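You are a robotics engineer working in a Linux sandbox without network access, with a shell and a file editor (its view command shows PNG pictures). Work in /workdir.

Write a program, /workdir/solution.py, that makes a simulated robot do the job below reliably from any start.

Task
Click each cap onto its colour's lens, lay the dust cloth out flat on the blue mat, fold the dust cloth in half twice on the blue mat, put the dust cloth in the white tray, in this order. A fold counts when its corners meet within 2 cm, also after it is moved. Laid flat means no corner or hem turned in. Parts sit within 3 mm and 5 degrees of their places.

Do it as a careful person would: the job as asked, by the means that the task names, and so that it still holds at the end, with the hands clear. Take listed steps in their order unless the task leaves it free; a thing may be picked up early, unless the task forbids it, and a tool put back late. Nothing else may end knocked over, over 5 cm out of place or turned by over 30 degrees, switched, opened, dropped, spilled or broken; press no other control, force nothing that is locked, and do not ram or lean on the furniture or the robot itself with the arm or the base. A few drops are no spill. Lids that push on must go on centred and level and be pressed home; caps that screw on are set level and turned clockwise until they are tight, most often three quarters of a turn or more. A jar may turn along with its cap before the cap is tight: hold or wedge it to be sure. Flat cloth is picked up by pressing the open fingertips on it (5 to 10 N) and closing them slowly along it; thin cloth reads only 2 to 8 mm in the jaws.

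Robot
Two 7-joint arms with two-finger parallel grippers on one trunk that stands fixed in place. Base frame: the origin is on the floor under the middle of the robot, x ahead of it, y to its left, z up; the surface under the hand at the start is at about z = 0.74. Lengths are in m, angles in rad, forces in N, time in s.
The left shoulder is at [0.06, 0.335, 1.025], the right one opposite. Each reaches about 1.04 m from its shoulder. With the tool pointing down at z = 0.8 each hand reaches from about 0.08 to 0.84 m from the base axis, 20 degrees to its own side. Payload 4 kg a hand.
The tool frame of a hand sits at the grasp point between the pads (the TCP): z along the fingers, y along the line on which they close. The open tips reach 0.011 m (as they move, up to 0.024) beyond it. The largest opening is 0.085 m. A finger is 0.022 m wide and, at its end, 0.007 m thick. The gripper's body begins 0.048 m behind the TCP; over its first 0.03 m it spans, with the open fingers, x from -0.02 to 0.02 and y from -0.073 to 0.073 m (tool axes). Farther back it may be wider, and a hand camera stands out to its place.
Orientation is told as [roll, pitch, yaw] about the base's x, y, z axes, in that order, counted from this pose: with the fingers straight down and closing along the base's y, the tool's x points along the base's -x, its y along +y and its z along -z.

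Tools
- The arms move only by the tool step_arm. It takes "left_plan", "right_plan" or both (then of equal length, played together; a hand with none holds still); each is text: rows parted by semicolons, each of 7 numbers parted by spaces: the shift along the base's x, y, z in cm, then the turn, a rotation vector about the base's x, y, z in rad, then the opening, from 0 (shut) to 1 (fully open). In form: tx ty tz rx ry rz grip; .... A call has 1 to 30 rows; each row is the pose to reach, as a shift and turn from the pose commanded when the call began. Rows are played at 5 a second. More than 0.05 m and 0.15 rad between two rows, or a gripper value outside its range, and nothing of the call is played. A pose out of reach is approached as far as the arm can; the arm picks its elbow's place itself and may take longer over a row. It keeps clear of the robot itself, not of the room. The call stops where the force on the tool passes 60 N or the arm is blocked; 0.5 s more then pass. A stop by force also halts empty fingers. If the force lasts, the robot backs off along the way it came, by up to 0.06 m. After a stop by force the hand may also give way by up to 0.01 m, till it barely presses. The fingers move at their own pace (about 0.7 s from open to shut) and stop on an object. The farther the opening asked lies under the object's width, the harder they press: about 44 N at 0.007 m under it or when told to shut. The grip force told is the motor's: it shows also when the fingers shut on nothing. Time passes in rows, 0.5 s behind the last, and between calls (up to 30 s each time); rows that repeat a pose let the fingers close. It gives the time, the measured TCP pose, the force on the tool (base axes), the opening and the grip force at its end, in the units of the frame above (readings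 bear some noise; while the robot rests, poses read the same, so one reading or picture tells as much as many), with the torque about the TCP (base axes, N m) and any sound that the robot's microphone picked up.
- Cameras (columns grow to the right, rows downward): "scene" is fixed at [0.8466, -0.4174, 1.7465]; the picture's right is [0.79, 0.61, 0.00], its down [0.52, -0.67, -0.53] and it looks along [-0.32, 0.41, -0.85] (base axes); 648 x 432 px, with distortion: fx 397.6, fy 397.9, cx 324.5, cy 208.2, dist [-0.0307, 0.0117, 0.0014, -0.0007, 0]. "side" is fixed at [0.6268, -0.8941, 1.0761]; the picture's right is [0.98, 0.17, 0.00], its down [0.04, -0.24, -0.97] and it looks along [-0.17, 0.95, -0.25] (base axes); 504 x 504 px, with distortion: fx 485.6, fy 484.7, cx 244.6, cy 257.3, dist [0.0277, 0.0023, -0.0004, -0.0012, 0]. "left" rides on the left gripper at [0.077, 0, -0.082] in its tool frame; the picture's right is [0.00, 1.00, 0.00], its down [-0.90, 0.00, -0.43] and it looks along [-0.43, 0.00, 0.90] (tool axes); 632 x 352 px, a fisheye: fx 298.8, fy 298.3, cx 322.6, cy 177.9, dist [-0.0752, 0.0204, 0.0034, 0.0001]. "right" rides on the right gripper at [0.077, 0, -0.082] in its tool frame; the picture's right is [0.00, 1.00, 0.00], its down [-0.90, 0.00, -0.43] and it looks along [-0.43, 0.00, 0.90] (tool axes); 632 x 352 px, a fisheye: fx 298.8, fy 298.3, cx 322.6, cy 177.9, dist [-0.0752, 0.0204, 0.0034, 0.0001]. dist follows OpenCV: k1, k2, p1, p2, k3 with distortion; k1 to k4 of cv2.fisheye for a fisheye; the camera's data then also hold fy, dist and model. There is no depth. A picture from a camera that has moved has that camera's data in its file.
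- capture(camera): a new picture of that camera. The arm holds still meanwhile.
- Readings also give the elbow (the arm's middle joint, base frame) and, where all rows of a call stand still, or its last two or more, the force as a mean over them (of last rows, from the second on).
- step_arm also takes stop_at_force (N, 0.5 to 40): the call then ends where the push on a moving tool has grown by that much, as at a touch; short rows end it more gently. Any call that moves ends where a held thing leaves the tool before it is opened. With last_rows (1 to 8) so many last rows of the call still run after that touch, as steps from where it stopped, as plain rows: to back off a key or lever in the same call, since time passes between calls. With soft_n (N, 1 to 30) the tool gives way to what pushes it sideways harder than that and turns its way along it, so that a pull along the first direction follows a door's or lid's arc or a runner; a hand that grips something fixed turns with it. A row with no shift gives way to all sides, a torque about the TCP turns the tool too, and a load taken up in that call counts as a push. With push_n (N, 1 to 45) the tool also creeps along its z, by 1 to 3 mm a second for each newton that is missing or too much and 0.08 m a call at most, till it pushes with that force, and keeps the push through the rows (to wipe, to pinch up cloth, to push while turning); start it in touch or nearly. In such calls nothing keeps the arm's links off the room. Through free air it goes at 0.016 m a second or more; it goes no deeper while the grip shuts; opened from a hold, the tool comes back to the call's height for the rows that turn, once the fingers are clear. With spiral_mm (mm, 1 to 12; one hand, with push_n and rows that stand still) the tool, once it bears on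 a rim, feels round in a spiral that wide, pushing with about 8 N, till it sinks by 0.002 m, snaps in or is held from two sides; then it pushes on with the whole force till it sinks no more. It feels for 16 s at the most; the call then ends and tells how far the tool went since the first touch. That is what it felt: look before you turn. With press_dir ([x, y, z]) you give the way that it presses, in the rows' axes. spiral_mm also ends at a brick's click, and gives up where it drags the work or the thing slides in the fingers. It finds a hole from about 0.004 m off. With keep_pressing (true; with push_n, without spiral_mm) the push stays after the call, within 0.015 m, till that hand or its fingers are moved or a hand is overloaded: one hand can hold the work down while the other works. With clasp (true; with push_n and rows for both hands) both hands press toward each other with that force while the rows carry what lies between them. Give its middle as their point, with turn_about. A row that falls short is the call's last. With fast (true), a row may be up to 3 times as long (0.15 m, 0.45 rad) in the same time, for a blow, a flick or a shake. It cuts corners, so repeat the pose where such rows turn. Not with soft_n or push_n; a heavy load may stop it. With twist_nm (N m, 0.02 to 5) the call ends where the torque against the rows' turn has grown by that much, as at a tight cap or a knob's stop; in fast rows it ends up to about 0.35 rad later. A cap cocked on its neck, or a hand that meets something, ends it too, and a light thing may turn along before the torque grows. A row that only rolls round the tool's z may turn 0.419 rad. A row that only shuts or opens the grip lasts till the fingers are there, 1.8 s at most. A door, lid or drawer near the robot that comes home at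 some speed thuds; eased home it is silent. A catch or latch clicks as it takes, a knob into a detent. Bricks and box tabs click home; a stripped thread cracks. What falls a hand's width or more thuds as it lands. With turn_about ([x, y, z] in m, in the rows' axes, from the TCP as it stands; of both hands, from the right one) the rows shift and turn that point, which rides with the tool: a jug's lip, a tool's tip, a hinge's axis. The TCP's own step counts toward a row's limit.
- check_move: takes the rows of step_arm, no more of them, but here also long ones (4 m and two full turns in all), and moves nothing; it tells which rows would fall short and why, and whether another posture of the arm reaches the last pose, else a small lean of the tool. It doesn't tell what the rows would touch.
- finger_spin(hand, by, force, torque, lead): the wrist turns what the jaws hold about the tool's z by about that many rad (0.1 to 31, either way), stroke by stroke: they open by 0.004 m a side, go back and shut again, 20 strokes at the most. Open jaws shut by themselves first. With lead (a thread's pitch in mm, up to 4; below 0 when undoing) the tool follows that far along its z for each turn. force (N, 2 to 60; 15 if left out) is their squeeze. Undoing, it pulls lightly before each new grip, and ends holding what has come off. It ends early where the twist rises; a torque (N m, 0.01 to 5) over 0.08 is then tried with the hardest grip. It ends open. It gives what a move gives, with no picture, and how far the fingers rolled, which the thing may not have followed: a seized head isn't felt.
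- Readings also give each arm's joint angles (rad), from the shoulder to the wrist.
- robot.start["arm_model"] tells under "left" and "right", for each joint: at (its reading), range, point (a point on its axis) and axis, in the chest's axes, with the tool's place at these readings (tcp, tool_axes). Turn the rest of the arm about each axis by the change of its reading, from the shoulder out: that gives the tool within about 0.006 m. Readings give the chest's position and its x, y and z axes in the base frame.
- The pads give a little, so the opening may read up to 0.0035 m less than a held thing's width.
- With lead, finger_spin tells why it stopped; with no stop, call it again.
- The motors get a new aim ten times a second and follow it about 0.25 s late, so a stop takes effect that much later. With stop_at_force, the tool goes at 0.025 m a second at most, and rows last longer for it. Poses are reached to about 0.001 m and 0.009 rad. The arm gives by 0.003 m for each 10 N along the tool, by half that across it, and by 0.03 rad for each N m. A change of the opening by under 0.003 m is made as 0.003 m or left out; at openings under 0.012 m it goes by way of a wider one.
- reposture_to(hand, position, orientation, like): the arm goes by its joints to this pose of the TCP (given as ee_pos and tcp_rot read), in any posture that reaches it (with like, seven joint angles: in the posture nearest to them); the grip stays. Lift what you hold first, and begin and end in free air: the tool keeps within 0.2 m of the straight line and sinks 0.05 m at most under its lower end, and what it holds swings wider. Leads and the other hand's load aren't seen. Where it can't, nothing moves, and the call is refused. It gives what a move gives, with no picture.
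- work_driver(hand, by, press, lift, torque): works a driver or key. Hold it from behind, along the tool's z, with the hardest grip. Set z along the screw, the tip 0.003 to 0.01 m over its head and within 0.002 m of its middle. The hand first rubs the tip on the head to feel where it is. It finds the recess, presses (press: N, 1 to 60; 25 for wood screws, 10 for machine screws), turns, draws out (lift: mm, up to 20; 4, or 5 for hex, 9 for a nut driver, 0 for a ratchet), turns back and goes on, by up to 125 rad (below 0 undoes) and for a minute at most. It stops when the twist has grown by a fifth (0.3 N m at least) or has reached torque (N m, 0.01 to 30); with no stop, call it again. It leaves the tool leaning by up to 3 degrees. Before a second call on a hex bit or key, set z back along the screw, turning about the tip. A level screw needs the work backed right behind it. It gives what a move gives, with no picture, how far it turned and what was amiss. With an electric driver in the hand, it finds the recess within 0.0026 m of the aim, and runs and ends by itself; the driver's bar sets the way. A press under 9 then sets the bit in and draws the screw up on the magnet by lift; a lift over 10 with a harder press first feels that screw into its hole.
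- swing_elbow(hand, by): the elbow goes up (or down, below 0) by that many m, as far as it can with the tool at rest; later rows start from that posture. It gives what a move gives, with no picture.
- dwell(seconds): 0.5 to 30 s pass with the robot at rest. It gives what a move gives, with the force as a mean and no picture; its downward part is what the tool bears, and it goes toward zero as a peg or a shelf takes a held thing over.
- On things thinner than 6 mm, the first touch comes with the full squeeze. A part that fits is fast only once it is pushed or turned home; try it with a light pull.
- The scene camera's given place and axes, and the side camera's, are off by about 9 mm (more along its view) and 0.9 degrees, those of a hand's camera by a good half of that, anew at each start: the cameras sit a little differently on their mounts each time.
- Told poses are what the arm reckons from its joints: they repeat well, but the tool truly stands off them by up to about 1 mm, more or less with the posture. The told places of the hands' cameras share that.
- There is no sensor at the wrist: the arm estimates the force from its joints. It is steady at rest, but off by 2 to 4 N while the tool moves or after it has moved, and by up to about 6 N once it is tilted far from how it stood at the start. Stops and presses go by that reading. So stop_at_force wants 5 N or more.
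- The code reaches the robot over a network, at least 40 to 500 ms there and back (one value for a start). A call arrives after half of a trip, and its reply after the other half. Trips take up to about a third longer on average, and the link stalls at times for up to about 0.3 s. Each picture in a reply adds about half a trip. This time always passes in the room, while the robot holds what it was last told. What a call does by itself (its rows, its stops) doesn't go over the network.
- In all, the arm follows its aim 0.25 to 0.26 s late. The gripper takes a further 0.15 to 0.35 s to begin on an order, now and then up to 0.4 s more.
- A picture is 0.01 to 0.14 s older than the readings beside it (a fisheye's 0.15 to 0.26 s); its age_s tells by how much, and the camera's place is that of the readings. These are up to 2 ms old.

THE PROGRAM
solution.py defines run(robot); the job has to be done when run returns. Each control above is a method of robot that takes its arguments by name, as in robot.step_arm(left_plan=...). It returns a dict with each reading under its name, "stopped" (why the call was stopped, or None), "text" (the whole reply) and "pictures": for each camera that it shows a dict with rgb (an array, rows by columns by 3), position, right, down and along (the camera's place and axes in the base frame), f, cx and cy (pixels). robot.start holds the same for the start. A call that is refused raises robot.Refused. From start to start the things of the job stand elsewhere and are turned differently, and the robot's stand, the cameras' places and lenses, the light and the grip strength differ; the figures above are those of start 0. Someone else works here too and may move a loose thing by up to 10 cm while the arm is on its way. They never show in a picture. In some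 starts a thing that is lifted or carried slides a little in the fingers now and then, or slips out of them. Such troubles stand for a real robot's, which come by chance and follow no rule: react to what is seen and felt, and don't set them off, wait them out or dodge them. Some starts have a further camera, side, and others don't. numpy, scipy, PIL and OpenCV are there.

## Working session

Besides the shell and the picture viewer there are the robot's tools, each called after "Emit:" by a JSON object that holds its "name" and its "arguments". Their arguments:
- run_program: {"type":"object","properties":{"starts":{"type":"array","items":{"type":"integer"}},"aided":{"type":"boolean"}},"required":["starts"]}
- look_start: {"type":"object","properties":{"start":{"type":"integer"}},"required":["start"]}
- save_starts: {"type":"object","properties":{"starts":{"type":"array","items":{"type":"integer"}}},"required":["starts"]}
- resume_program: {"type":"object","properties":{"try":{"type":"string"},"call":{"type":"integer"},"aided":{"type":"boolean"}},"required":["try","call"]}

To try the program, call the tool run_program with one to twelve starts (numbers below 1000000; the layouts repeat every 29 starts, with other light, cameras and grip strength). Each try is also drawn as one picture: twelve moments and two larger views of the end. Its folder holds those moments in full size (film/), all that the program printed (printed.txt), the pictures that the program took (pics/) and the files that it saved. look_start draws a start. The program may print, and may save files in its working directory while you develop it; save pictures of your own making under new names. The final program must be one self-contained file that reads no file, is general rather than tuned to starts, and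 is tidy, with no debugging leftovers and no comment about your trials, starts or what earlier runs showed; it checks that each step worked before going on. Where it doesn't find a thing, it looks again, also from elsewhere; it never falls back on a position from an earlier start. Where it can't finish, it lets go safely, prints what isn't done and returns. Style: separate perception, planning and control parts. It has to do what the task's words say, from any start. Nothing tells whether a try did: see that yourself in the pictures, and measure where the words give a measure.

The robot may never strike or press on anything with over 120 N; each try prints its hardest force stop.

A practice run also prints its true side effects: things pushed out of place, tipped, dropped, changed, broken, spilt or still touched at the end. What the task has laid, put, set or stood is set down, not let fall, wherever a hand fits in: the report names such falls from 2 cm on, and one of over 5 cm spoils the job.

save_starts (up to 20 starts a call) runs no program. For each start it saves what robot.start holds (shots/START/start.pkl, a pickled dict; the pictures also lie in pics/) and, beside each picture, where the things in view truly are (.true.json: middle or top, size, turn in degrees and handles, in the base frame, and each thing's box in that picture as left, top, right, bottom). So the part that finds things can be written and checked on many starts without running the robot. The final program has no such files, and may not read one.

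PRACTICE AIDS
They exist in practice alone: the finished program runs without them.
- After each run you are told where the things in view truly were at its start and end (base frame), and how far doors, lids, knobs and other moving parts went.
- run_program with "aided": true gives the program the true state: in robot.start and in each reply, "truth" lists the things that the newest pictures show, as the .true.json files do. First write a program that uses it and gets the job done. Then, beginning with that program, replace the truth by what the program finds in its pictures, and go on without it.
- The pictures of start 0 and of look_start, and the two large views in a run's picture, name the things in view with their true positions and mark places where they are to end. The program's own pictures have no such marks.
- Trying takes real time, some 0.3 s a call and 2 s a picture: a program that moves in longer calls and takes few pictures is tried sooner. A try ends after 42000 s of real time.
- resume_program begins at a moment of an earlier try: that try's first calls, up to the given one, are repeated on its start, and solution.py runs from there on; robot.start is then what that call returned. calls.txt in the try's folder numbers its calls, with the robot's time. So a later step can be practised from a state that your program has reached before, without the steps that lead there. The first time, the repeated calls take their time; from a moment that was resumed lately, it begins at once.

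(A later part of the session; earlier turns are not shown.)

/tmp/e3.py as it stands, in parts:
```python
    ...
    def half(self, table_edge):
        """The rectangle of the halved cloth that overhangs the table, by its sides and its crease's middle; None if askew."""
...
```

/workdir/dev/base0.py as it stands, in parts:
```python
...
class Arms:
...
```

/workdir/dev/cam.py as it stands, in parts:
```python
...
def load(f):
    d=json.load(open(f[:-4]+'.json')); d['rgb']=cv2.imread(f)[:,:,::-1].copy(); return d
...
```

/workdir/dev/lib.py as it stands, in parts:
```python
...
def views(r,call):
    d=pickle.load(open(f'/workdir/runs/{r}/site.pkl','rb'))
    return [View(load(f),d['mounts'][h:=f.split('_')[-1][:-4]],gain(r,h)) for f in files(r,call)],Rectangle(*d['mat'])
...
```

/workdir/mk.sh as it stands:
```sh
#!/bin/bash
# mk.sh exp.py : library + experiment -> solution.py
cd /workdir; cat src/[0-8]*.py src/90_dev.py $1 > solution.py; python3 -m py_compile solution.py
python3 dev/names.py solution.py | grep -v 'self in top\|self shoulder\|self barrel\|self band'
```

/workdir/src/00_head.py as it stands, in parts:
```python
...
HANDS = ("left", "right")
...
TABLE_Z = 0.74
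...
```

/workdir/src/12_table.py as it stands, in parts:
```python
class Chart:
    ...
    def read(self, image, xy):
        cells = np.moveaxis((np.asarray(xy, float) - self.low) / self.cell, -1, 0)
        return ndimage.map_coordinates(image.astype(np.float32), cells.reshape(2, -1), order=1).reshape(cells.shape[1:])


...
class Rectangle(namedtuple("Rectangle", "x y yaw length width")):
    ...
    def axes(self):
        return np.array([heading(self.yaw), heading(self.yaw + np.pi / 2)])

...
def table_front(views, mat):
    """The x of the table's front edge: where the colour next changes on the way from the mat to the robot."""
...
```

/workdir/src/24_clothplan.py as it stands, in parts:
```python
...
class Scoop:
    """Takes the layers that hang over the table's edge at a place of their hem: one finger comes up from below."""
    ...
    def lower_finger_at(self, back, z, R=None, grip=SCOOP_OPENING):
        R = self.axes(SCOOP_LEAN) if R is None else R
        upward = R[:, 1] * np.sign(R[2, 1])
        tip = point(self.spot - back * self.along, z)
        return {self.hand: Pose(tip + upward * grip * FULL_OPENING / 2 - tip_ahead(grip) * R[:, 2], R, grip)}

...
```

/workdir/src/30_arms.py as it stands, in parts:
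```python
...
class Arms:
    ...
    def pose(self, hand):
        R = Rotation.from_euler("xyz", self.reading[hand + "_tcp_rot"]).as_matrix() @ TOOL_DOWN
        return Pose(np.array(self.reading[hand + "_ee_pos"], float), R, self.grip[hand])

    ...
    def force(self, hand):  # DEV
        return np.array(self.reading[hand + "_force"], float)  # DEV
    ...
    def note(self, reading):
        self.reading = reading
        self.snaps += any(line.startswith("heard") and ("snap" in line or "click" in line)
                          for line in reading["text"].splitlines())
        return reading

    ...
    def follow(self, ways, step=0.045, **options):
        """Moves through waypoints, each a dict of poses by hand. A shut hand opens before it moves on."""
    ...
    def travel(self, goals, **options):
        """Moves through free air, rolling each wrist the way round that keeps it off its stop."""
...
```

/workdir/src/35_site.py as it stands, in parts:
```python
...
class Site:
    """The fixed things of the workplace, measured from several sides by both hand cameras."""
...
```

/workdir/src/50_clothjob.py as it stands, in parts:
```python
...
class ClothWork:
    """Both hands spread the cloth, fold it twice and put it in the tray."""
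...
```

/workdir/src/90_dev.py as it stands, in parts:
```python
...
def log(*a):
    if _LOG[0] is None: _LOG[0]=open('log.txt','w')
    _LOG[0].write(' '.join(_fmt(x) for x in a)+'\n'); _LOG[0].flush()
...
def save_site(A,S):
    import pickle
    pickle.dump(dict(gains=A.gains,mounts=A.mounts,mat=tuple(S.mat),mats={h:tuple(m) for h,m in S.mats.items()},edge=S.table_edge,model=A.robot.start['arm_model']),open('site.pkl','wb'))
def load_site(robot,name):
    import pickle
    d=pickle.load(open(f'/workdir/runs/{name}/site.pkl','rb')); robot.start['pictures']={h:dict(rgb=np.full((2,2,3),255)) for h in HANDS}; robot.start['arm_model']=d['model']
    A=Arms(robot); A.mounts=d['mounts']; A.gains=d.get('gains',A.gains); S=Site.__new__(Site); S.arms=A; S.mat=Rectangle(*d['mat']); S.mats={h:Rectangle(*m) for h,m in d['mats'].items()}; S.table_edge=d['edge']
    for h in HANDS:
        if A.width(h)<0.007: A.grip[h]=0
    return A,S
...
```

```bash
cd /workdir; cat src/12_table.py src/20_kin.py src/18_tray.py; ls exp dev
```

```text
class Chart:
    """A square grid over a part of the table: rows along x, columns along y."""

    def __init__(self, low, high, cell):
        self.low, self.cell = np.array(low, float), cell
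        self.xy = np.stack(np.meshgrid(*(np.arange(a, b, cell) for a, b in zip(low, high)), indexing="ij"), -1)

    def draw(self, view, image, z):
        """An image of a view as it would look from straight above, were all of it at the level z."""
        pixels = view.project(np.dstack([self.xy, np.full(self.xy.shape[:2], z)])).astype(np.float32)
        return cv2.remap(image.astype(np.float32), pixels[..., 0], pixels[..., 1], cv2.INTER_LINEAR)

    def place(self, cells):
        return self.low + self.cell * np.asarray(cells, float)

    def read(self, image, xy):
        cells = np.moveaxis((np.asarray(xy, float) - self.low) / self.cell, -1, 0)
        return ndimage.map_coordinates(image.astype(np.float32), cells.reshape(2, -1), order=1).reshape(cells.shape[1:])


def grown(mask, pixels):
    size = 2 * abs(pixels) + 1
    change = cv2.dilate if pixels > 0 else cv2.erode
    return change(mask.astype(np.uint8), cv2.getStructuringElement(cv2.MORPH_ELLIPSE, (size, size))) > 0


def patches(mask, least=1):
    """The connected parts of a mask, the largest first."""
    count, labels, stats, _ = cv2.connectedComponentsWithStats(mask.astype(np.uint8))
    sizes = stats[1:, cv2.CC_STAT_AREA]
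    return [labels == k + 1 for k in np.argsort(-sizes) if sizes[k] >= least]


def within(mask, pixels):
    columns, rows = np.round(pixels).astype(int).T
    return mask[rows.clip(0, mask.shape[0] - 1), columns.clip(0, mask.shape[1] - 1)]


# ---------------------------------------------------------------------------
# Perception: the mat and the cameras' mounts
# ---------------------------------------------------------------------------

MAT_SIZE = np.array([0.46, 0.5])
MAT_PLAY = 0.05


class Rectangle(namedtuple("Rectangle", "x y yaw length width")):
    @property
    def middle(self):
        return np.array([self.x, self.y])

    @property
    def axes(self):
        return np.array([heading(self.yaw), heading(self.yaw + np.pi / 2)])

    @property
    def corners(self):
        signs = np.array([[-1, -1], [1, -1], [1, 1], [-1, 1]])
        return self.middle + (signs * [self.length / 2, self.width / 2]) @ self.axes

    def outside(self, xy):
        """How far points lie outside it; below 0 inside."""
        return (np.abs((xy - self.middle) @ self.axes.T) - [self.length / 2, self.width / 2]).max(-1)

    @classmethod
    def around(cls, xy):
        """The smallest one round some points, with its length along the side nearest to x."""
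        middle, size, degrees = cv2.minAreaRect(np.float32(xy) * 1000)
        quarters = round(degrees / 90)
        length, width = size[::-1] if quarters % 2 else size
        return cls(middle[0] / 1000, middle[1] / 1000, np.radians(degrees - 90 * quarters), length / 1000, width / 1000)


def rough_mat(views):
    """The mat as the views show it on the table, where the cloth may part it in two."""
    chart = Chart((0.3, -0.9), (1.1, 0.9), 0.005)
    seen = np.max([chart.draw(view, grown(view.paint("mat"), -1), MAT_Z) for view in views], 0) > 0.5
    whole, mat = np.zeros_like(seen), None
    for part in patches(grown(grown(seen, -3), 3), 300):
        joined = Rectangle.around(chart.xy[whole | part])
        if np.all(joined[3:] < MAT_SIZE + MAT_PLAY):
            whole, mat = whole | part, joined
    if mat is None or np.any(mat[3:] < MAT_SIZE - MAT_PLAY):
        raise Trouble("the blue mat is not in sight")
    return mat


def mat_border(view, mat):
    """Rays to where the mat meets the bare table."""
    pixels = view.edges("mat")
    beside_table = grown(grown(view.paint("table"), -1), 4) & ~grown(grown(view.paint("cloth"), -1), 5)
    pixels = pixels[within(grown(grown(view.paint("mat"), -2), 5) & beside_table, pixels)]
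    rays = view.bearings(pixels)
    xy = view.on_level(rays, MAT_Z)
    place = view.frame()[0]
    steep = np.linalg.norm(xy - place[:2], axis=1) < 1.4 * (place[2] - MAT_Z)
    return rays[steep & (np.abs(mat.outside(xy)) < 0.04)][::2]


def calibrate(views, mat, doubt=0.01):
    """Fits one camera's mount so that all its views agree on a mat, known to within some doubt; gives the mat."""
    borders = [mat_border(view, mat) for view in views]

    def errors(guess):
        mount, shape = guess[:6], Rectangle(*guess[6:])
        gaps = [np.minimum(*(shape.outside(view.on_level(rays, z, mount)) for z in (TABLE_Z, MAT_Z)))
                for view, rays in zip(views, borders)]
        return np.concatenate(gaps)

    spread = [0.005, 0.005, 0.008] + [0.009] * 3 + [doubt * share for share in (1, 1, 2, 1.5, 1.5)]
    guess = fit(errors, [0] * 6 + list(mat), spread, narrowing(0.02, 0.001))
    views[0].mount[:] = guess[:6]
    DEBUG.update(cal=np.median(np.abs(errors(guess))), n=[len(b) for b in borders])  # DEV
    return Rectangle(*guess[6:])



def table_front(views, mat):
    """The x of the table's front edge: where the colour next changes on the way from the mat to the robot."""
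    front = mat.x - mat.length / 2
    chart = Chart((front - 0.07, mat.y - mat.width / 2), (front - 0.003, mat.y + mat.width / 2), 0.001)
    change = 0
    for view in views:
        place = view.frame()[0]
        if abs(place[0] - front) < place[2] - TABLE_Z:
            seen = chart.draw(view, view.smooth, TABLE_Z)
            on_table = (chart.draw(view, view.paint("table"), TABLE_Z)[-5:] > 0.99).all(0) & seen.any(2).all(0)
            steps = np.linalg.norm(ndimage.gaussian_filter1d(seen, 1, axis=0, order=1), axis=2)
            change = change + np.minimum(steps[:, on_table], 0.02).sum(1)
    DEBUG["front"] = change  # DEV
    return chart.low[0] + chart.cell * np.argmax(change[:-4]) if np.max(change) > 1 else None

# ---------------------------------------------------------------------------
# Planning: hand poses
# ---------------------------------------------------------------------------

TOOL_DOWN = np.diag([-1.0, 1.0, -1.0])
SHOULDER = {"left": np.array([0.06, 0.335, 1.025]), "right": np.array([0.06, -0.335, 1.025])}
UPPER_ARM, FOREARM = 0.42, 0.315
WRIST_BACK = 0.309
WRIST_NEAREST, WRIST_REACH, WRIST_FARTHEST = 0.252, 0.718, 0.731
WRIST_SLACK = 0.2
TIP_AHEAD = 0.024
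FINGER_HALF_WIDTH = 0.011
FULL_OPENING = 0.085
# Balls (x, y, z, radius) in the tool frame that enclose a hand, its camera and its wrist.
HAND_BALLS = np.array([
    [0, 0, 0.008, 0.016], [0, 0.035, -0.035, 0.022], [0, -0.035, -0.035, 0.022],
    [0, 0.045, -0.07, 0.022], [0, -0.045, -0.07, 0.022], [0, 0, -0.11, 0.042],
    [0, 0, -0.16, 0.042], [0, 0, -0.21, 0.042], [0, 0, -0.26, 0.046], [0, 0, -0.309, 0.058],
    [0.085, 0, -0.098, 0.024], [0.058, 0.03, -0.155, 0.025], [0.058, -0.03, -0.155, 0.025],
    [-0.04, 0, -0.11, 0.026]])


def tool(yaw, tilt=0.0):
    """Tool axes at a yaw; a positive tilt points the fingers away from the camera's side."""
    return turn(yaw * UP) @ turn([0, -tilt, 0]) @ TOOL_DOWN


def leaned(R, toward, angle):
    """The axes R leaned so that the fingers point toward an azimuth."""
    return turn(angle * np.array([np.sin(toward), -np.cos(toward), 0])) @ R


def wrist_distance(hand, tcp, R):
    return np.linalg.norm(tcp - WRIST_BACK * R[:, 2] - SHOULDER[hand])


def in_reach(hand, tips, R, limit=WRIST_REACH):
    """R, leaned about the fingertips as little as the arm's reach demands."""
    axis = unit(np.cross(R[:, 2], tips - SHOULDER[hand]))
    for angle in np.arange(0, 1.6, 0.01) * np.sign(wrist_distance(hand, tips - TIP_AHEAD * R[:, 2], R) - 0.5):
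        leaning = turn(angle * axis) @ R
        if WRIST_NEAREST <= wrist_distance(hand, tips - TIP_AHEAD * leaning[:, 2], leaning) <= limit:
            break
    return leaning


def tip_ahead(grip):
    """How far the fingertips reach beyond the TCP at an opening."""
    return TIP_AHEAD - 0.013 * grip ** 2


def tips_of(pose):
    return pose.p + TIP_AHEAD * pose.R[:, 2]


def tips_at(hand, xy, height, R, grip=0.0, floor=MAT_Z, limit=WRIST_REACH):
    """The pose with the shut fingertips over xy, their lowest edge at a height over the floor."""
    R = in_reach(hand, point(xy, floor + height), R, limit)
    edge = FINGER_HALF_WIDTH * abs(R[2, 0]) + 0.007 * abs(R[2, 1])
    return Pose(point(xy, floor + height + edge) - TIP_AHEAD * R[:, 2], R, grip)


def reachable(hand, pose):
    """A pose, leaned about the fingertips where the arm could not take it otherwise."""
    R = in_reach(hand, tips_of(pose), pose.R, WRIST_FARTHEST)
    return Pose(tips_of(pose) - TIP_AHEAD * R[:, 2], R, pose.grip)


def balls(pose):
    return pose.p + HAND_BALLS[:, :3] @ pose.R.T


def hand_gap(first, second):
    """The clearance between two hands."""
    apart = np.linalg.norm(balls(first)[:, None] - balls(second)[None], axis=2)
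    return float((apart - HAND_BALLS[:, 3, None] - HAND_BALLS[None, :, 3]).min())


def swing_and_roll(first, second):
    """The turn that aligns two tools' fingers, and the roll about the fingers that then remains."""
    axis = np.cross(first[:, 2], second[:, 2])
    swing = axis * np.arctan2(np.linalg.norm(axis), first[:, 2] @ second[:, 2]) / max(np.linalg.norm(axis), 1e-9)
    rest = (turn(swing) @ first).T @ second
    return swing, float(np.arctan2(rest[1, 0], rest[0, 0]))


def rows_between(first, second, step, roll=None):
    """How many rows a move takes, so that none goes farther than a step or turns too much."""
    swing, shortest = swing_and_roll(first.R, second.R)
    angle = np.hypot(np.linalg.norm(swing), shortest if roll is None else roll)
    return int(np.ceil(max(np.linalg.norm(second.p - first.p) / step, angle / 0.14, 1)))


def between(first, second, share, roll=None):
    swing, shortest = swing_and_roll(first.R, second.R)
    R = turn(share * swing) @ first.R @ turn(share * (shortest if roll is None else roll) * UP)
    return Pose(first.p + share * (second.p - first.p), R, second.grip)


def winding(hand, pose):
    """How far a pose rolls the wrist from its stop (0 to 2 pi), where the camera faces the raised elbow."""
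    wrist = pose.p - WRIST_BACK * pose.R[:, 2]
    way = unit(wrist - SHOULDER[hand])
    span = min(np.linalg.norm(wrist - SHOULDER[hand]), UPPER_ARM + FOREARM)
    along = (UPPER_ARM ** 2 - FOREARM ** 2 + span ** 2) / (2 * span)
    elbow = SHOULDER[hand] + along * way + np.sqrt(max(UPPER_ARM ** 2 - along ** 2, 0)) * unit(UP - way * way[2])
    return -azimuth((elbow - wrist) @ pose.R) % (2 * np.pi)



# ---------------------------------------------------------------------------
# Perception: the tray
# ---------------------------------------------------------------------------

TRAY_SIZE = (0.265, 0.215)
TRAY_FLOOR_Z = 0.744
TRAY_RIM_Z = 0.77


def whiteness(view, mat):
    """How much less yellow than the table round the mat each pixel is; 0 for what is dark, blue or orange."""
    red, green, blue = cv2.split(view.smooth + 0.01)
    tint = np.log(2 * blue / (red + green))
    chart = Chart(mat.middle - 0.3, mat.middle + 0.3, 0.004)
    strip = (np.abs(mat.outside(chart.xy) - 0.009) < 0.004) & (chart.draw(view, view.paint("table"), TABLE_Z) > 0.99)
    if strip.sum() < 20:
        return np.zeros_like(tint)
    tint -= np.median(chart.draw(view, tint, TABLE_Z)[strip])
    return tint.clip(0) * (tint < 0.5) * (view.brightness > 0.55)


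def fit_tray(view, rays, guess):
    """The tray near a guess whose silhouette some rays graze, and the share of its outline that they confirm."""
    rays = rays[np.abs(guess.outside(view.on_level(rays, TRAY_RIM_Z))) < 0.05]
    levels = [view.on_level(rays, z) for z in np.linspace(TABLE_Z, TRAY_RIM_Z, 4)]

    def errors(values):
        return np.min([Rectangle(*values).outside(xy) for xy in levels], 0)

    tray = Rectangle(*fit(errors, guess, [0.03, 0.03, 0.1, 0.001, 0.001], narrowing(0.03, 0.002)))
    confirmed = levels[-1][np.abs(errors(tray)) < 0.004] - tray.middle
    sectors = np.bincount((np.arctan2(*confirmed.T) % (2 * np.pi) * 12 / np.pi).astype(int), minlength=24)
    return tray, np.mean(sectors >= 4)


def find_tray(view, mat):
    """The white box beside the mat, of which a part may be hidden, and the share of its outline that the view confirms."""
    white = whiteness(view, mat)
    chart = Chart(mat.middle + [-0.28, 0.1], mat.middle + [0.28, 0.75], 0.004)
    seen = (chart.draw(view, white, TRAY_RIM_Z) > 0.1) & (mat.outside(chart.xy) > 0)
    found = patches(grown(grown(seen, -3), 3), 0.15 * np.prod(TRAY_SIZE) / chart.cell ** 2)
    if not found:
        return None, 0
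    pixels = edges(np.minimum(white, 0.25), 0.09)
    pixels = pixels[within(grown(view.paint("table") & (white < 0.06), 3), pixels)]
    rough, rays = Rectangle.around(chart.xy[found[0]]), view.bearings(pixels)
    hidden = np.subtract(TRAY_SIZE, rough[3:]) / 2
    guesses = [Rectangle(*(rough.middle + hidden * signs @ rough.axes), rough.yaw, *TRAY_SIZE) for signs in product((1, -1), (1, -1))]
    return max((fit_tray(view, rays, guess) for guess in guesses), key=lambda fitted: fitted[1])
dev:
base0.py
cam.py
colors.py
edit.py
film.py
ik.py
last.py
last3.sh
layouts.py
lg.sh
lib.py
masks.py
names.py
orth.py
ov.py
ovs.py
pick.py
solution_167.py
story.sh
strip.py
sum.py
t1.py
t10.py
t2.py
t3.py
t4.py
t5.py
t6.py
t7.py
t8.py
t9.py
t9b.py
t_b2.py
t_bot.py
t_bundle.py
t_c.py
t_cal.py
t_cor.py
t_fit.py
t_flat.py
t_hover.py
t_lens.py
t_mat.py
t_plan.py
t_res.py
t_res2.py
t_scene.py
t_sp.py
t_tray.py
t_tray0.py
t_w.py
top.py
top2.py
zoom.py

exp:
a1.py
a2.py
a3.py
a4.py
c1.py
c2.py
c3.py
counter
f2.py
full.py
g1.py
g2.py
g3.py
g4.py
g5.py
g6.py
g7.py
g8.py
k1.py
p1.py
p2.py
p3.py
p4.py
p5.py
p6.py
pt.py
r1.py
r10.py
r11.py
r12.py
r13.py
r14.py
r15.py
r16.py
r17.py
r18.py
r19.py
r2.py
r20.py
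r21.py
r22.py
r23.py
r24.py
r3.py
r4.py
r5.py
r6.py
r7.py
r8.py
r9.py
s1.py
s10.py
s2.py
s3.py
s4.py
s4lib.py
s5.py
s5_.py
s6.py
s7.py
s8.py
s9.py
t1.py
t2.py
t3.py
```

```bash
cd /workdir; python3 - <<'Q'
import re,glob,pickle,numpy as np
R=[]
for d in sorted(glob.glob('runs/16[2-8]_start*')):
    try: t=open(d+'/log.txt').read(); s=pickle.load(open(d+'/site.pkl','rb'))
    except: continue
    g=lambda p: re.findall(p,t)
    if not g(r'  z \[(.*)\]'): continue
    R.append((s['edge'],d[5:].replace('_start','/').ljust(9),'mat %.4f %.3f len %.4f wid %.4f'%(s['mat'][0],s['mat'][1],s['mat'][3],s['mat'][4]),'R front %.4f'%(s['mats']['right'][0]-s['mats']['right'][3]/2),'z',g(r'  z \[(.*)\]')[0],'at',g(r'  at (.*)')[0],g(r'scoop overhang \S+ (\(l.*)')[0],g(r'CLOTH half.*? (\[.*\]) \d\d:')[0]))
for r in sorted(R): print('%.4f'%r[0],*r[1:])
Q
```

```text
0.4279 168/1010  mat 0.6745 0.087 len 0.4589 wid 0.4923 R front 0.4439 z -27 -14.0 -12.0 -27 at [18.5 -7.8] [5.6 -2.7] [6.2 -6.6] [21 -10.5] (l c3 w7.7 [-21 4.5 0.1]) [496 -135 744] [400 142 716]
0.4300 166/219   mat 0.6740 -0.060 len 0.4586 wid 0.4972 R front 0.4440 z -23 -12.0 -10.0 -22 at [14.1 -6.3] [1.1 -7.3] [2.6 -10.1] [16.6 -9.0] (l c3 w4.8 [-14.3 1.5 -18.3]) [498 -172 744] [400 104 723]
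0.4302 168/1005  mat 0.6713 0.039 len 0.4576 wid 0.4986 R front 0.4432 z -14.0 -9.0 -8.0 -13.0 at [14.3 -1.8] [6.4 -3.0] [4.0 -7.4] [16.4 -2.5] (l c3 w5.1 [-27 3.2 -12.3]) [499 -133 744] [401 149 723]
0.4303 162/95    mat 0.6738 0.090 len 0.4584 wid 0.4963 R front 0.4443 z -19.0 -12.0 -10.0 -19.0 at [13.7 -5.8] [1.4 -4.6] [1.9 -7.6] [15.9 -6.5] (l c3 w4.8 [-23 1.7 -10.1]) [499 -130 744] [400 147 725]
0.4304 162/104   mat 0.6756 0.090 len 0.4577 wid 0.4960 R front 0.4464 z -17.0 -7.0 -4.0 -15.0 at [10.5 -4.3] [5.7 -6.0] [5.3 -10.1] [13.6 -4.8] (l c3 w4.4 [-25 1.8 -15.2]) [498 -132 744] [399 143 724]
0.4304 166/95    mat 0.6739 0.090 len 0.4584 wid 0.4967 R front 0.4444 z -16.0 -16.0 -10.0 -16.0 at [11.9 -7.3] [11.5 -4.3] [5.8 -7.2] [14.3 -9.9] (l c3 w4.8 [-22 1.3 -13.5]) [499 -132 744] [411 143 714]
0.4305 162/122   mat 0.6747 -0.110 len 0.4592 wid 0.4964 R front 0.4445 z -16.0 -10.0 -8.0 -17.0 at [10.7 0.2] [3.8 -0.9] [3.2 -4.0] [13.6 -5.5] (l c3 w4.4 [-26 1.5 -12.8]) [498 -226 743] [400 54 724]
0.4305 162/61    mat 0.6732 0.037 len 0.4564 wid 0.4938 R front 0.4445 z -16.0 -10.0 -7.0 -11.0 at [11.7 -6.9] [7.8 -7.5] [4.4 -12.0] [16.4 -11.2] (l c3 w4.7 [-21 1.7 -9.4]) [497 -134 744] [405 149 716]
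0.4305 166/33    mat 0.6731 -0.061 len 0.4570 wid 0.4944 R front 0.4445 z -16.0 -9.0 -6.0 -13.0 at [12.9 -1.2] [2.6 -6.8] [4.1 -9.6] [15.3 -3.9] (l c3 w4.8 [-26 1.9 -13.4]) [498 -174 745] [402 108 721]
0.4305 166/214   mat 0.6741 0.041 len 0.4590 wid 0.4997 R front 0.4445 z -16.0 -7.0 -6.0 -16.0 at [13.1 -3.0] [6.8 -0.9] [5.4 -5.2] [14.3 -3.8] (l c3 w4.4 [-26 1.8 -14.5]) [498 -128 744] [403 152 729]
0.4307 166/39    mat 0.6734 -0.011 len 0.4577 wid 0.4934 R front 0.4447 z -16.0 -6.0 -3.0 -15.0 at [16.1 -3.9] [2.4 -7.0] [4.0 -10.8] [18.2 -4.6] (l c3 w4.4 [-26 2.0 -13.2]) [498 -134 745] [401 145 722]
0.4308 162/154   mat 0.6739 -0.062 len 0.4575 wid 0.4963 R front 0.4448 z -14.0 -9.0 -7.0 -15.0 at [13.7 -8.7] [5.1 -5.0] [5.7 -8.9] [15.9 -9.4] (l c3 w4.3 [-22 1.0 -11.0]) [498 -173 743] [400 105 724]
0.4311 166/201   mat 0.6740 0.091 len 0.4591 wid 0.4978 R front 0.4441 z -21 -8.0 -7.0 -21 at [12.5 -9.6] [1.8 -5.1] [1.2 -8.2] [14.8 -11.3] (l c3 w4.3 [-17.0 1.7 -16.8]) [498 -132 745] [401 147 725]
0.4311 166/216   mat 0.6750 -0.009 len 0.4588 wid 0.4985 R front 0.4451 z -15.0 -11.0 -9.0 -17.0 at [13.7 -3.7] [2.8 -5.4] [3.2 -8.4] [14.1 -6.7] (l c3 w4.8 [-25 2.1 -11.1]) [500 -132 744] [401 145 725]
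0.4314 166/154   mat 0.6741 -0.062 len 0.4577 wid 0.4975 R front 0.4454 z -14.0 -8.0 -5.0 -11.0 at [15.4 -3.6] [3.2 -3.4] [4.0 -8.4] [17.2 -2.3] (l c3 w4.9 [-29 2.7 -9.0]) [499 -170 743] [402 106 724]
0.4323 168/1007  mat 0.6742 -0.012 len 0.4583 wid 0.4932 R front 0.4453 z -14.0 -6.0 -3.0 -15.0 at [11.1 -1.6] [2.9 -0.8] [4.5 -4.6] [13.1 -1.3] (l c3 w4.3 [-27 1.6 -17.2]) [499 -131 744] [399 146 726]
0.4323 166/204   mat 0.6742 -0.059 len 0.4588 wid 0.4990 R front 0.4453 z -13.0 -5.0 -3.0 -10.0 at [13.1 -1.5] [3.7 -6.0] [5.3 -9.8] [16.4 -3.0] (l c3 w4.8 [-28 2.0 -9.3]) [498 -172 745] [401 109 723]
0.4325 166/210   mat 0.6757 -0.111 len 0.4587 wid 0.4985 R front 0.4455 z -15.0 -4.0 -3.0 -12.0 at [10.5 -5.3] [6.6 -5.9] [3.9 -8.3] [14.1 -8.8] (l c3 w4.4 [-21 2.7 -12.8]) [502 -220 744] [406 60 731]
0.4327 168/1002  mat 0.6751 -0.061 len 0.4581 wid 0.4948 R front 0.4457 z -16.0 -7.0 -4.0 -12.0 at [10.9 -2.7] [3.8 -8.9] [2.4 -13.1] [14.3 -5.2] (l c3 w4.8 [-25 2.0 -14.4]) [496 -175 745] [402 109 724]
0.4328 166/209   mat 0.6754 -0.108 len 0.4556 wid 0.4962 R front 0.4468 z -14.0 -8.0 -6.0 -16.0 at [11.3 -6.3] [4.1 -5.4] [2.6 -8.7] [12.5 -7.2] (l c3 w4.3 [-23 0.7 -15.8]) [501 -218 744] [404 59 728]
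0.4329 162/143   mat 0.6763 0.091 len 0.4604 wid 0.4999 R front 0.4459 z -15.0 -11.0 -7.0 -15.0 at [11.6 -2.1] [4.7 -3.2] [4.0 -5.3] [13.2 -5.9] (l c3 w4.5 [-26 1.9 -13.0]) [500 -133 744] [402 144 727]
0.4331 162/72    mat 0.6752 -0.113 len 0.4579 wid 0.4947 R front 0.4461 z -13.0 -7.0 -6.0 -13.0 at [12.6 -2.8] [4.5 -3.1] [3.1 -7.3] [14.7 -3.5] (l c3 w4.8 [-27 1.3 -14.8]) [500 -222 744] [405 59 732]
0.4332 162/111   mat 0.6749 0.089 len 0.4581 wid 0.4950 R front 0.4462 z -14.0 -9.0 -6.0 -14.0 at [11.2 -8.4] [1.2 -8.9] [2.8 -12.7] [13.2 -8.1] (l c3 w4.7 [-24 2.1 -14.4]) [500 -131 744] [401 148 729]
0.4333 166/200   mat 0.6744 0.093 len 0.4597 wid 0.5052 R front 0.4453 z -11.0 -7.0 -6.0 -12.0 at [13.8 -5.8] [3.6 -5.3] [2.9 -7.4] [15.9 -6.5] (l c3 w5.0 [-25 2.0 -11.5]) [500 -128 744] [403 150 730]
0.4339 162/89    mat 0.6764 -0.057 len 0.4595 wid 0.5026 R front 0.4469 z -9.0 -7.0 -2.0 -5.0 at [9.7 -3.0] [3.6 -2.9] [3.4 -8.0] [14.2 0.7] (l c3 w4.9 [-29 10.7 -10.4]) [500 -168 744] [403 109 724]
0.4343 162/137   mat 0.6767 -0.011 len 0.4582 wid 0.4981 R front 0.4473 z -14.0 -2.0 0.0 -13.0 at [9.6 -4.8] [-1.4 -5.5] [0.1 -9.3] [11.4 -3.6] (l c3 w4.4 [-27 2.2 -15.8]) [505 -132 744] [401 143 726]
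0.4349 162/41    mat 0.6760 -0.010 len 0.4592 wid 0.4977 R front 0.4469 z -12.0 -8.0 -5.0 -8.0 at [8.3 -0.2] [1.8 -4.2] [2.3 -7.1] [12.8 -3.5] (l c3 w4.1 [-27 1.5 -13.8]) [501 -135 744] [403 146 724]
```

```bash
cd /workdir; python3 - <<'Q'
import re,glob
R=[]
for d in sorted(glob.glob('runs/1[56]*_start*')):
    try: t=open(d+'/log.txt').read()
    except: continue
    for m in re.finditer(r'folded \[.*?\] area (\S+) (\w+) \((\[.*?\]) (\[.*?\]) \d+\)\n +stow .* max (\d+) w.*\nin tray (\S+)',t):
        R.append((float(m[6])<0.05,int(m[5]),d[5:].replace('_start','/'),m[1],m[3],m[4]))
for r in sorted(R):
    if r[1]>=13 or r[0] and r[1]%2==0: print(*r)
Q
grep -n dwell runs/168_start1010/calls.txt | tail -12 | tr '\n' ';'; grep -n "CLOTH half\|CLOTH overview" runs/168_start1010/log.txt | cut -c1-60
```

```text
False 13 168/1002 1.045 [1.7 1.4] [-5.0 -3.3 -0.1 2.2 4.8]
False 14 156/23 1.049 [1.7 1.9] [-6.1 -2.8 0.0 2.0 3.1]
False 14 162/89 1.045 [-1.1 -0.9] [-1.9 -1.6 0.1 2.5 5.3]
False 15 159/20 1.050 [1.2 1.3] [-5.2 -3.7 -0.2 1.7 3.7]
False 16 159/5 1.035 [1.0 1.3] [-5.7 -3.5 -0.1 1.2 2.4]
False 16 161/1 0.762 [-3.3 -4.0] [-30 -2.1 -0.1 3.4 6.3]
False 18 160/1 1.033 [0.4 1.0] [-6.2 -1.9 -0.1 2.1 5.3]
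True 8 166/209 0.980 [-2.2 -0.9] [-3.9 -2.1 -0.1 2.1 3.0]
True 8 166/214 1.027 [-0.9 2.7] [-4.7 -2.2 0.0 2.4 7.3]
True 8 166/219 1.012 [-0.7 -1.4] [-2.6 -1.0 0.1 3.8 5.7]
True 8 168/1007 1.016 [-1.4 2.1] [-3.2 -2.1 0.0 3.7 7.4]
True 10 162/122 1.029 [1.6 2.4] [-2.9 -1.9 0.1 2.4 3.3]
True 10 162/154 1.025 [-0.2 0.8] [-3.8 -2.1 0.1 3.3 7.1]
True 10 162/41 1.025 [-0.3 2.2] [-4.5 -2.4 0.0 2.4 5.9]
True 10 162/72 1.012 [0.6 0.2] [-3.4 -1.9 0.1 1.9 3.9]
True 10 166/39 0.992 [-1.5 0.2] [-3.0 -2.4 -0.0 2.1 4.4]
True 12 159/23 1.028 [4.0 2.2] [-3.8 -2.3 -0.1 1.8 2.9]
True 12 162/104 0.998 [-0.1 0.9] [-3.9 -2.4 -0.1 1.5 2.3]
True 12 162/111 1.020 [0.2 0.8] [-2.2 -1.7 0.1 1.9 4.7]
True 12 162/137 1.008 [1.1 -1.4] [-2.6 -1.3 0.0 2.3 4.3]
True 12 162/61 1.002 [-1.0 -0.9] [-2.1 -1.3 -0.0 2.1 3.4]
True 12 166/154 1.019 [1.2 -0.4] [-3.1 -1.6 0.1 2.3 6.9]
True 12 168/1005 1.017 [0.8 0.5] [-2.7 -1.7 0.2 3.0 4.5]
True 13 157/26 0.984 [0.5 0.8] [-3.1 -2.2 -0.1 1.6 2.3]
True 13 161/24 0.996 [-5.0 3.5] [-3.3 -1.6 0.0 2.9 6.2]
True 13 166/33 0.999 [-0.3 0.5] [-3.9 -2.3 0.1 1.9 3.9]
True 14 159/10 0.797 [-0.7 -0.0] [-3.5 -1.2 0.1 1.4 2.3]
True 14 159/26 0.984 [-2.0 0.8] [-4.7 -2.7 -0.2 1.3 2.1]
True 14 162/89 1.002 [-0.2 0.3] [-3.2 -1.8 0.0 2.0 3.1]
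True 14 166/204 1.002 [0.1 0.9] [-5.0 -2.4 -0.0 2.0 3.4]
True 14 168/1002 1.003 [0.2 -0.2] [-3.9 -2.2 -0.1 2.3 4.6]
True 15 158/23 1.029 [1.9 2.9] [-4.2 -2.2 -0.0 2.5 2.8]
True 16 159/20 1.009 [0.7 0.2] [-4.3 -2.8 -0.0 2.2 3.3]
True 17 156/23 1.023 [2.9 1.3] [-3.0 -2.4 0.0 2.5 3.1]
True 17 162/95 1.035 [8.7 -3.9] [-4.8 -2.4 0.1 2.9 5.3]
True 18 159/5 0.999 [2.4 0.6] [-2.9 -2.1 0.1 2.1 3.1]
True 21 161/1 1.016 [-6.3 11.1] [-12.6 -2.5 0.1 4.7 9.8]
True 145 160/1 1.024 [0.1 0.2] [-9.0 -7.3 -0.2 1.5 3.4]
168:168 307.6 s dwell;177:177 323.1 s dwell;182:182 329.5 s dwell;187:187 338.6 s dwell;195:195 355.0 s dwell;203:203 381.2 s dwell;207:207 384.5 s dwell;215:215 396.6 s dwell;220:220 404.1 s dwell;225:225 416.8 s dwell;233:233 447.1 s dwell;240:240 459.4 s dwell;38: CLOTH overview t252 [553 -98 743] [712 -61 743] [885 237
47: CLOTH overview t308 [888 -96 744] [888 191 743] [507 199
50: CLOTH overview t323 [852 -95 743] [851 196 743] [456 199
55: CLOTH half t355 [496 -135 744] [400 142 716] 21:4 30:4 o
61: CLOTH overview t397 [462 -59 745] [455 -57 748] 10:8 20:
```

```bash
cd /workdir; sed -n 225,233p runs/168_start1010/calls.txt | tr '\n' ';'; cat > exp/e1.py <<'Q'
def run(robot):
    try:
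        A,S=load_site(robot,'168_start1010'); W=ClothWork(A,S)
        sc=Scoop('left',np.array([S.table_edge-0.033,0.25]),0.0,S.table_edge)
        A.travel(sc.lower_finger_at(0.03,TABLE_Z+0.1,sc.axes(0.8)))
        A.follow([sc.lower_finger_at(0.02,TABLE_Z+0.02)])
        for z in (-0.003,-0.012,-0.025,-0.04):
            A.follow([sc.lower_finger_at(0.005,TABLE_Z+z)])
            out=[]
            for back in (-0.004,-0.008,-0.010,-0.012,-0.014,-0.016,-0.018,-0.020):
                A.follow([sc.lower_finger_at(back,TABLE_Z+z)]); A.note(robot.dwell(seconds=0.5))
                p=A.pose('left'); x=p.p[0]-sc.lower_finger_at(0,TABLE_Z+z)['left'].p[0]+sc.spot[0]
                out.append('%.1f:%.1f'%(1000*x,A.force('left')[0]))
                if A.force('left')[0]<-7: break
            log(z,*out)
            A.follow([sc.lower_finger_at(0.005,TABLE_Z+z)])
    except Exception as e:
        import traceback; log('CRASH',traceback.format_exc()[-600:])
Q
./mk.sh exp/e1.py
```

```text
225 416.8 s dwell;226 417.0 s capture;227 423.6 s step_arm;228 424.6 s step_arm;229 428.5 s step_arm;230 434.2 s step_arm;231 438.4 s step_arm;232 445.9 s step_arm;233 447.1 s dwell;
```

Emit:
{"name": "resume_program", "arguments": {"try": "168_start1010", "call": 228, "aided": true}}

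```text
start 1010: the program ran to its end; ended at 429 s after 2 calls; force stops 0; side effects: none; picture: runs/169_start1010/film.png
truly, at the start (base frame, m): purple lens cap middle [0.737, -0.281, 0.746], turned 178.0 degrees; red lens cap middle [0.675, -0.32, 0.746], turned 43.0 degrees; yellow lens cap middle [0.489, -0.391, 0.746], turned 9.0 degrees; green lens cap middle [0.75, -0.342, 0.746], turned 60.0 degrees; blue lens cap middle [0.565, -0.327, 0.746], turned 80.0 degrees; dust cloth middle [0.715, 0.074, 0.751], its own corners [[0.553, -0.098, 0.743], [0.712, -0.061, 0.743], [0.885, 0.237, 0.761], [0.74, 0.2, 0.743]], 39% lying open; blue mat top [0.675, 0.09, 0.742], turned -90.0 degrees; white tray top [0.649, 0.489, 0.744], turned -89.0 degrees; chamber cover middle [0.58, -0.47, 0.757], turned -90.0 degrees
truly, at the end (base frame, m): purple lens cap middle [0.503, -0.22, 0.776], turned 165.0 degrees; red lens cap middle [0.555, -0.22, 0.782], turned 40.0 degrees; yellow lens cap middle [0.611, -0.22, 0.791], turned -8.0 degrees; green lens cap middle [0.67, -0.22, 0.778], turned 105.0 degrees; blue lens cap middle [0.733, -0.22, 0.786], turned 120.0 degrees; dust cloth middle [0.484, 0.001, 0.742], its own corners [[0.417, 0.08, 0.713], [0.405, 0.087, 0.726], [0.405, 0.083, 0.728], [0.419, 0.077, 0.713]], 25% lying open; blue mat top [0.675, 0.09, 0.742], turned -90.0 degrees; white tray top [0.649, 0.489, 0.744], turned -89.0 degrees; chamber cover middle [0.58, -0.47, 0.757], turned -90.0 degrees; scrap tray middle [0.72, -0.47, 0.751], turned -90.0 degrees; white tray middle [0.649, 0.489, 0.755], turned -89.0 degrees
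```

```bash
cd /workdir; cat runs/169_start1010/log.txt
```

```text
  STEP t=428.7  (left hand out of reach, approached as far as the arm can: row 1 (row 1: joint 4 at its end (1 is at the shoulder); short by 0.013 m and 0.14 rad)) l [0.4023, 0.2463, 0.8778] F[-0.5, -0.3, 1.3] w0.0623
CRASH Traceback (most recent call last):
  File "solution.py", line 2144, in run
    A.follow([sc.lower_finger_at(0.02,TABLE_Z+0.02)])
    ~~~~~~~~^^^^^^^^^^^^^^^^^^^^^^^^^^^^^^^^^^^^^^^^^
  File "solution.py", line 1377, in follow
    self.play(rows, **options)
    ~~~~~~~~~^^^^^^^^^^^^^^^^^
  File "solution.py", line 1360, in play
    raise Trouble("an arm could not go on")
<run_path>.Trouble: an arm could not go on
```

```bash
cd /workdir; sed -i 's/0.033,0.25\]),0.0,/0.033,0.125]),STOW_YAW,/' exp/e1.py; ./mk.sh exp/e1.py
```

```text
(no output)
```

Emit:
{"name": "resume_program", "arguments": {"try": "168_start1010", "call": 228, "aided": true}}

```text
start 1010: the program ran to its end; ended at 429 s after 2 calls; force stops 0; side effects: none; picture: runs/170_start1010/film.png
truly, at the start (base frame, m): purple lens cap middle [0.737, -0.281, 0.746], turned 178.0 degrees; red lens cap middle [0.675, -0.32, 0.746], turned 43.0 degrees; yellow lens cap middle [0.489, -0.391, 0.746], turned 9.0 degrees; green lens cap middle [0.75, -0.342, 0.746], turned 60.0 degrees; blue lens cap middle [0.565, -0.327, 0.746], turned 80.0 degrees; dust cloth middle [0.715, 0.074, 0.751], its own corners [[0.553, -0.098, 0.743], [0.712, -0.061, 0.743], [0.885, 0.237, 0.761], [0.74, 0.2, 0.743]], 39% lying open; blue mat top [0.675, 0.09, 0.742], turned -90.0 degrees; white tray top [0.649, 0.489, 0.744], turned -89.0 degrees; chamber cover middle [0.58, -0.47, 0.757], turned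 -90.0 degrees
truly, at the end (base frame, m): purple lens cap middle [0.503, -0.22, 0.776], turned 165.0 degrees; red lens cap middle [0.555, -0.22, 0.782], turned 40.0 degrees; yellow lens cap middle [0.611, -0.22, 0.791], turned -8.0 degrees; green lens cap middle [0.67, -0.22, 0.778], turned 105.0 degrees; blue lens cap middle [0.733, -0.22, 0.786], turned 120.0 degrees; dust cloth middle [0.484, 0.001, 0.742], its own corners [[0.417, 0.08, 0.713], [0.405, 0.087, 0.726], [0.405, 0.083, 0.728], [0.419, 0.077, 0.713]], 25% lying open; blue mat top [0.675, 0.09, 0.742], turned -90.0 degrees; white tray top [0.649, 0.489, 0.744], turned -89.0 degrees; chamber cover middle [0.58, -0.47, 0.757], turned -90.0 degrees; scrap tray middle [0.72, -0.47, 0.751], turned -90.0 degrees
```

```bash
cd /workdir; cat runs/170_start1010/log.txt
```

```text
  STEP t=428.8  (left hand out of reach, approached as far as the arm can: row 1 (row 1: joint 4 at its end (1 is at the shoulder); short by 0.017 m and 0.14 rad)) l [0.3985, 0.1224, 0.8753] F[-1.5, -1.2, 1.7] w0.0623
CRASH Traceback (most recent call last):
  File "solution.py", line 2144, in run
    A.follow([sc.lower_finger_at(0.02,TABLE_Z+0.02)])
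    ~~~~~~~~^^^^^^^^^^^^^^^^^^^^^^^^^^^^^^^^^^^^^^^^^
  File "solution.py", line 1377, in follow
    self.play(rows, **options)
    ~~~~~~~~~^^^^^^^^^^^^^^^^^
  File "solution.py", line 1360, in play
    raise Trouble("an arm could not go on")
<run_path>.Trouble: an arm could not go on
```

```bash
cd /workdir; sed -i 's/0.033,0.125\]),STOW_YAW,/0.033,-0.11]),STOW_YAW,/' exp/e1.py; ./mk.sh exp/e1.py
```

```text
(no output)
```

Emit:
{"name": "resume_program", "arguments": {"try": "168_start1010", "call": 228, "aided": true}}

```text
start 1010: the program ran to its end; ended at 485 s after 54 calls; force stops 0; side effects: none; picture: runs/171_start1010/film.png
truly, at the start (base frame, m): purple lens cap middle [0.737, -0.281, 0.746], turned 178.0 degrees; red lens cap middle [0.675, -0.32, 0.746], turned 43.0 degrees; yellow lens cap middle [0.489, -0.391, 0.746], turned 9.0 degrees; green lens cap middle [0.75, -0.342, 0.746], turned 60.0 degrees; blue lens cap middle [0.565, -0.327, 0.746], turned 80.0 degrees; dust cloth middle [0.715, 0.074, 0.751], its own corners [[0.553, -0.098, 0.743], [0.712, -0.061, 0.743], [0.885, 0.237, 0.761], [0.74, 0.2, 0.743]], 39% lying open; blue mat top [0.675, 0.09, 0.742], turned -90.0 degrees; white tray top [0.649, 0.489, 0.744], turned -89.0 degrees; chamber cover middle [0.58, -0.47, 0.757], turned -90.0 degrees
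truly, at the end (base frame, m): purple lens cap middle [0.503, -0.22, 0.776], turned 165.0 degrees; red lens cap middle [0.555, -0.22, 0.782], turned 40.0 degrees; yellow lens cap middle [0.611, -0.22, 0.791], turned -8.0 degrees; green lens cap middle [0.67, -0.22, 0.778], turned 105.0 degrees; blue lens cap middle [0.733, -0.22, 0.786], turned 120.0 degrees; dust cloth middle [0.484, 0.001, 0.742], its own corners [[0.417, 0.08, 0.713], [0.405, 0.087, 0.726], [0.405, 0.083, 0.728], [0.419, 0.077, 0.713]], 25% lying open; blue mat top [0.675, 0.09, 0.742], turned -90.0 degrees; white tray top [0.649, 0.489, 0.744], turned -89.0 degrees; chamber cover middle [0.58, -0.47, 0.757], turned -90.0 degrees; scrap tray middle [0.72, -0.47, 0.751], turned -90.0 degrees
```

```bash
cd /workdir; cat runs/171_start1010/log.txt
```

```text
-0.0030 421.6:-0.5 425.5:-1.5 427.3:-3.9 427.8:-5.9 428.1:-10.6
-0.0120 422.6:-0.4 425.6:-0.8 427.1:-2.2 427.9:-5.2 428.5:-10.4
-0.0250 422.0:-1.8 425.8:-1.9 427.3:-4.2 428.0:-7.9
-0.0400 421.8:-0.7 426.1:-1.1 427.0:-0.7 430.6:-1.3 431.0:-1.2 434.2:-1.3 435.8:-0.4 437.5:-0.3
```

```bash
cd /workdir; cat src/21_survey.py; cat > exp/e2.py <<'Q'
def run(robot):
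    try:
        A=Arms(robot); S=Site(A); save_site(A,S)
        log('edge',[table_front(S.views[h],S.mats[h]) for h in HANDS],[S.mats[h].x-S.mats[h].length/2 for h in HANDS])
    except Exception as e:
        import traceback; log('CRASH',traceback.format_exc()[-600:])
Q
./mk.sh exp/e2.py
```

```text
def survey_poses(mat):
    """For each hand, poses that show its side of the mat, and what stands there, from four sides."""
    front = mat.x - mat.length / 2
    stops = {"left": [(0.12, -0.05, 0.20, 0.6), (0.18, -0.05, 0.29, np.pi / 2),
                      (0.15, -0.01, 0.19, np.pi), (0.15, 0.05, 0.28, 4.5)],
             "right": [(0.16, 0.075, 0.25, -0.7), (0.20, 0.115, 0.17, -np.pi / 2),
                       (0.20, 0.035, 0.25, np.pi), (0.19, 0.035, 0.18, np.pi / 2)]}
    return {hand: [Pose(np.array([front + ahead, mat.y + SIDE[hand] * (mat.width / 2 + out), TABLE_Z + height]), tool(yaw), 1)
                   for ahead, out, height, yaw in stops[hand]] for hand in HANDS}


def front_pose(hand, mat, height):
    """A pose that shows the table's front edge from above."""
    return Pose(np.array([mat.x - mat.length / 2, mat.y + SIDE[hand] * 0.2, TABLE_Z + height]), tool(SIDE[hand] * np.pi / 2), 1)


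def search_poses(mat, near):
    """Poses from which the right hand looks for a lost thing: round a place first, then farther afield."""
    front = mat.x - mat.length / 2
    side = mat.y - mat.width / 2
    places = [near, near, (front + 0.2, side - 0.1), (front + 0.1, side - 0.3), (front + 0.15, side + 0.1)]
    yaws = [-np.pi / 2, np.pi / 2, np.pi, -np.pi / 2, -np.pi / 2]
    return [Pose(np.array([np.clip(x, front, front + 0.2), y, TABLE_Z + 0.24]), tool(yaw), 1) for (x, y), yaw in zip(places, yaws)]
```

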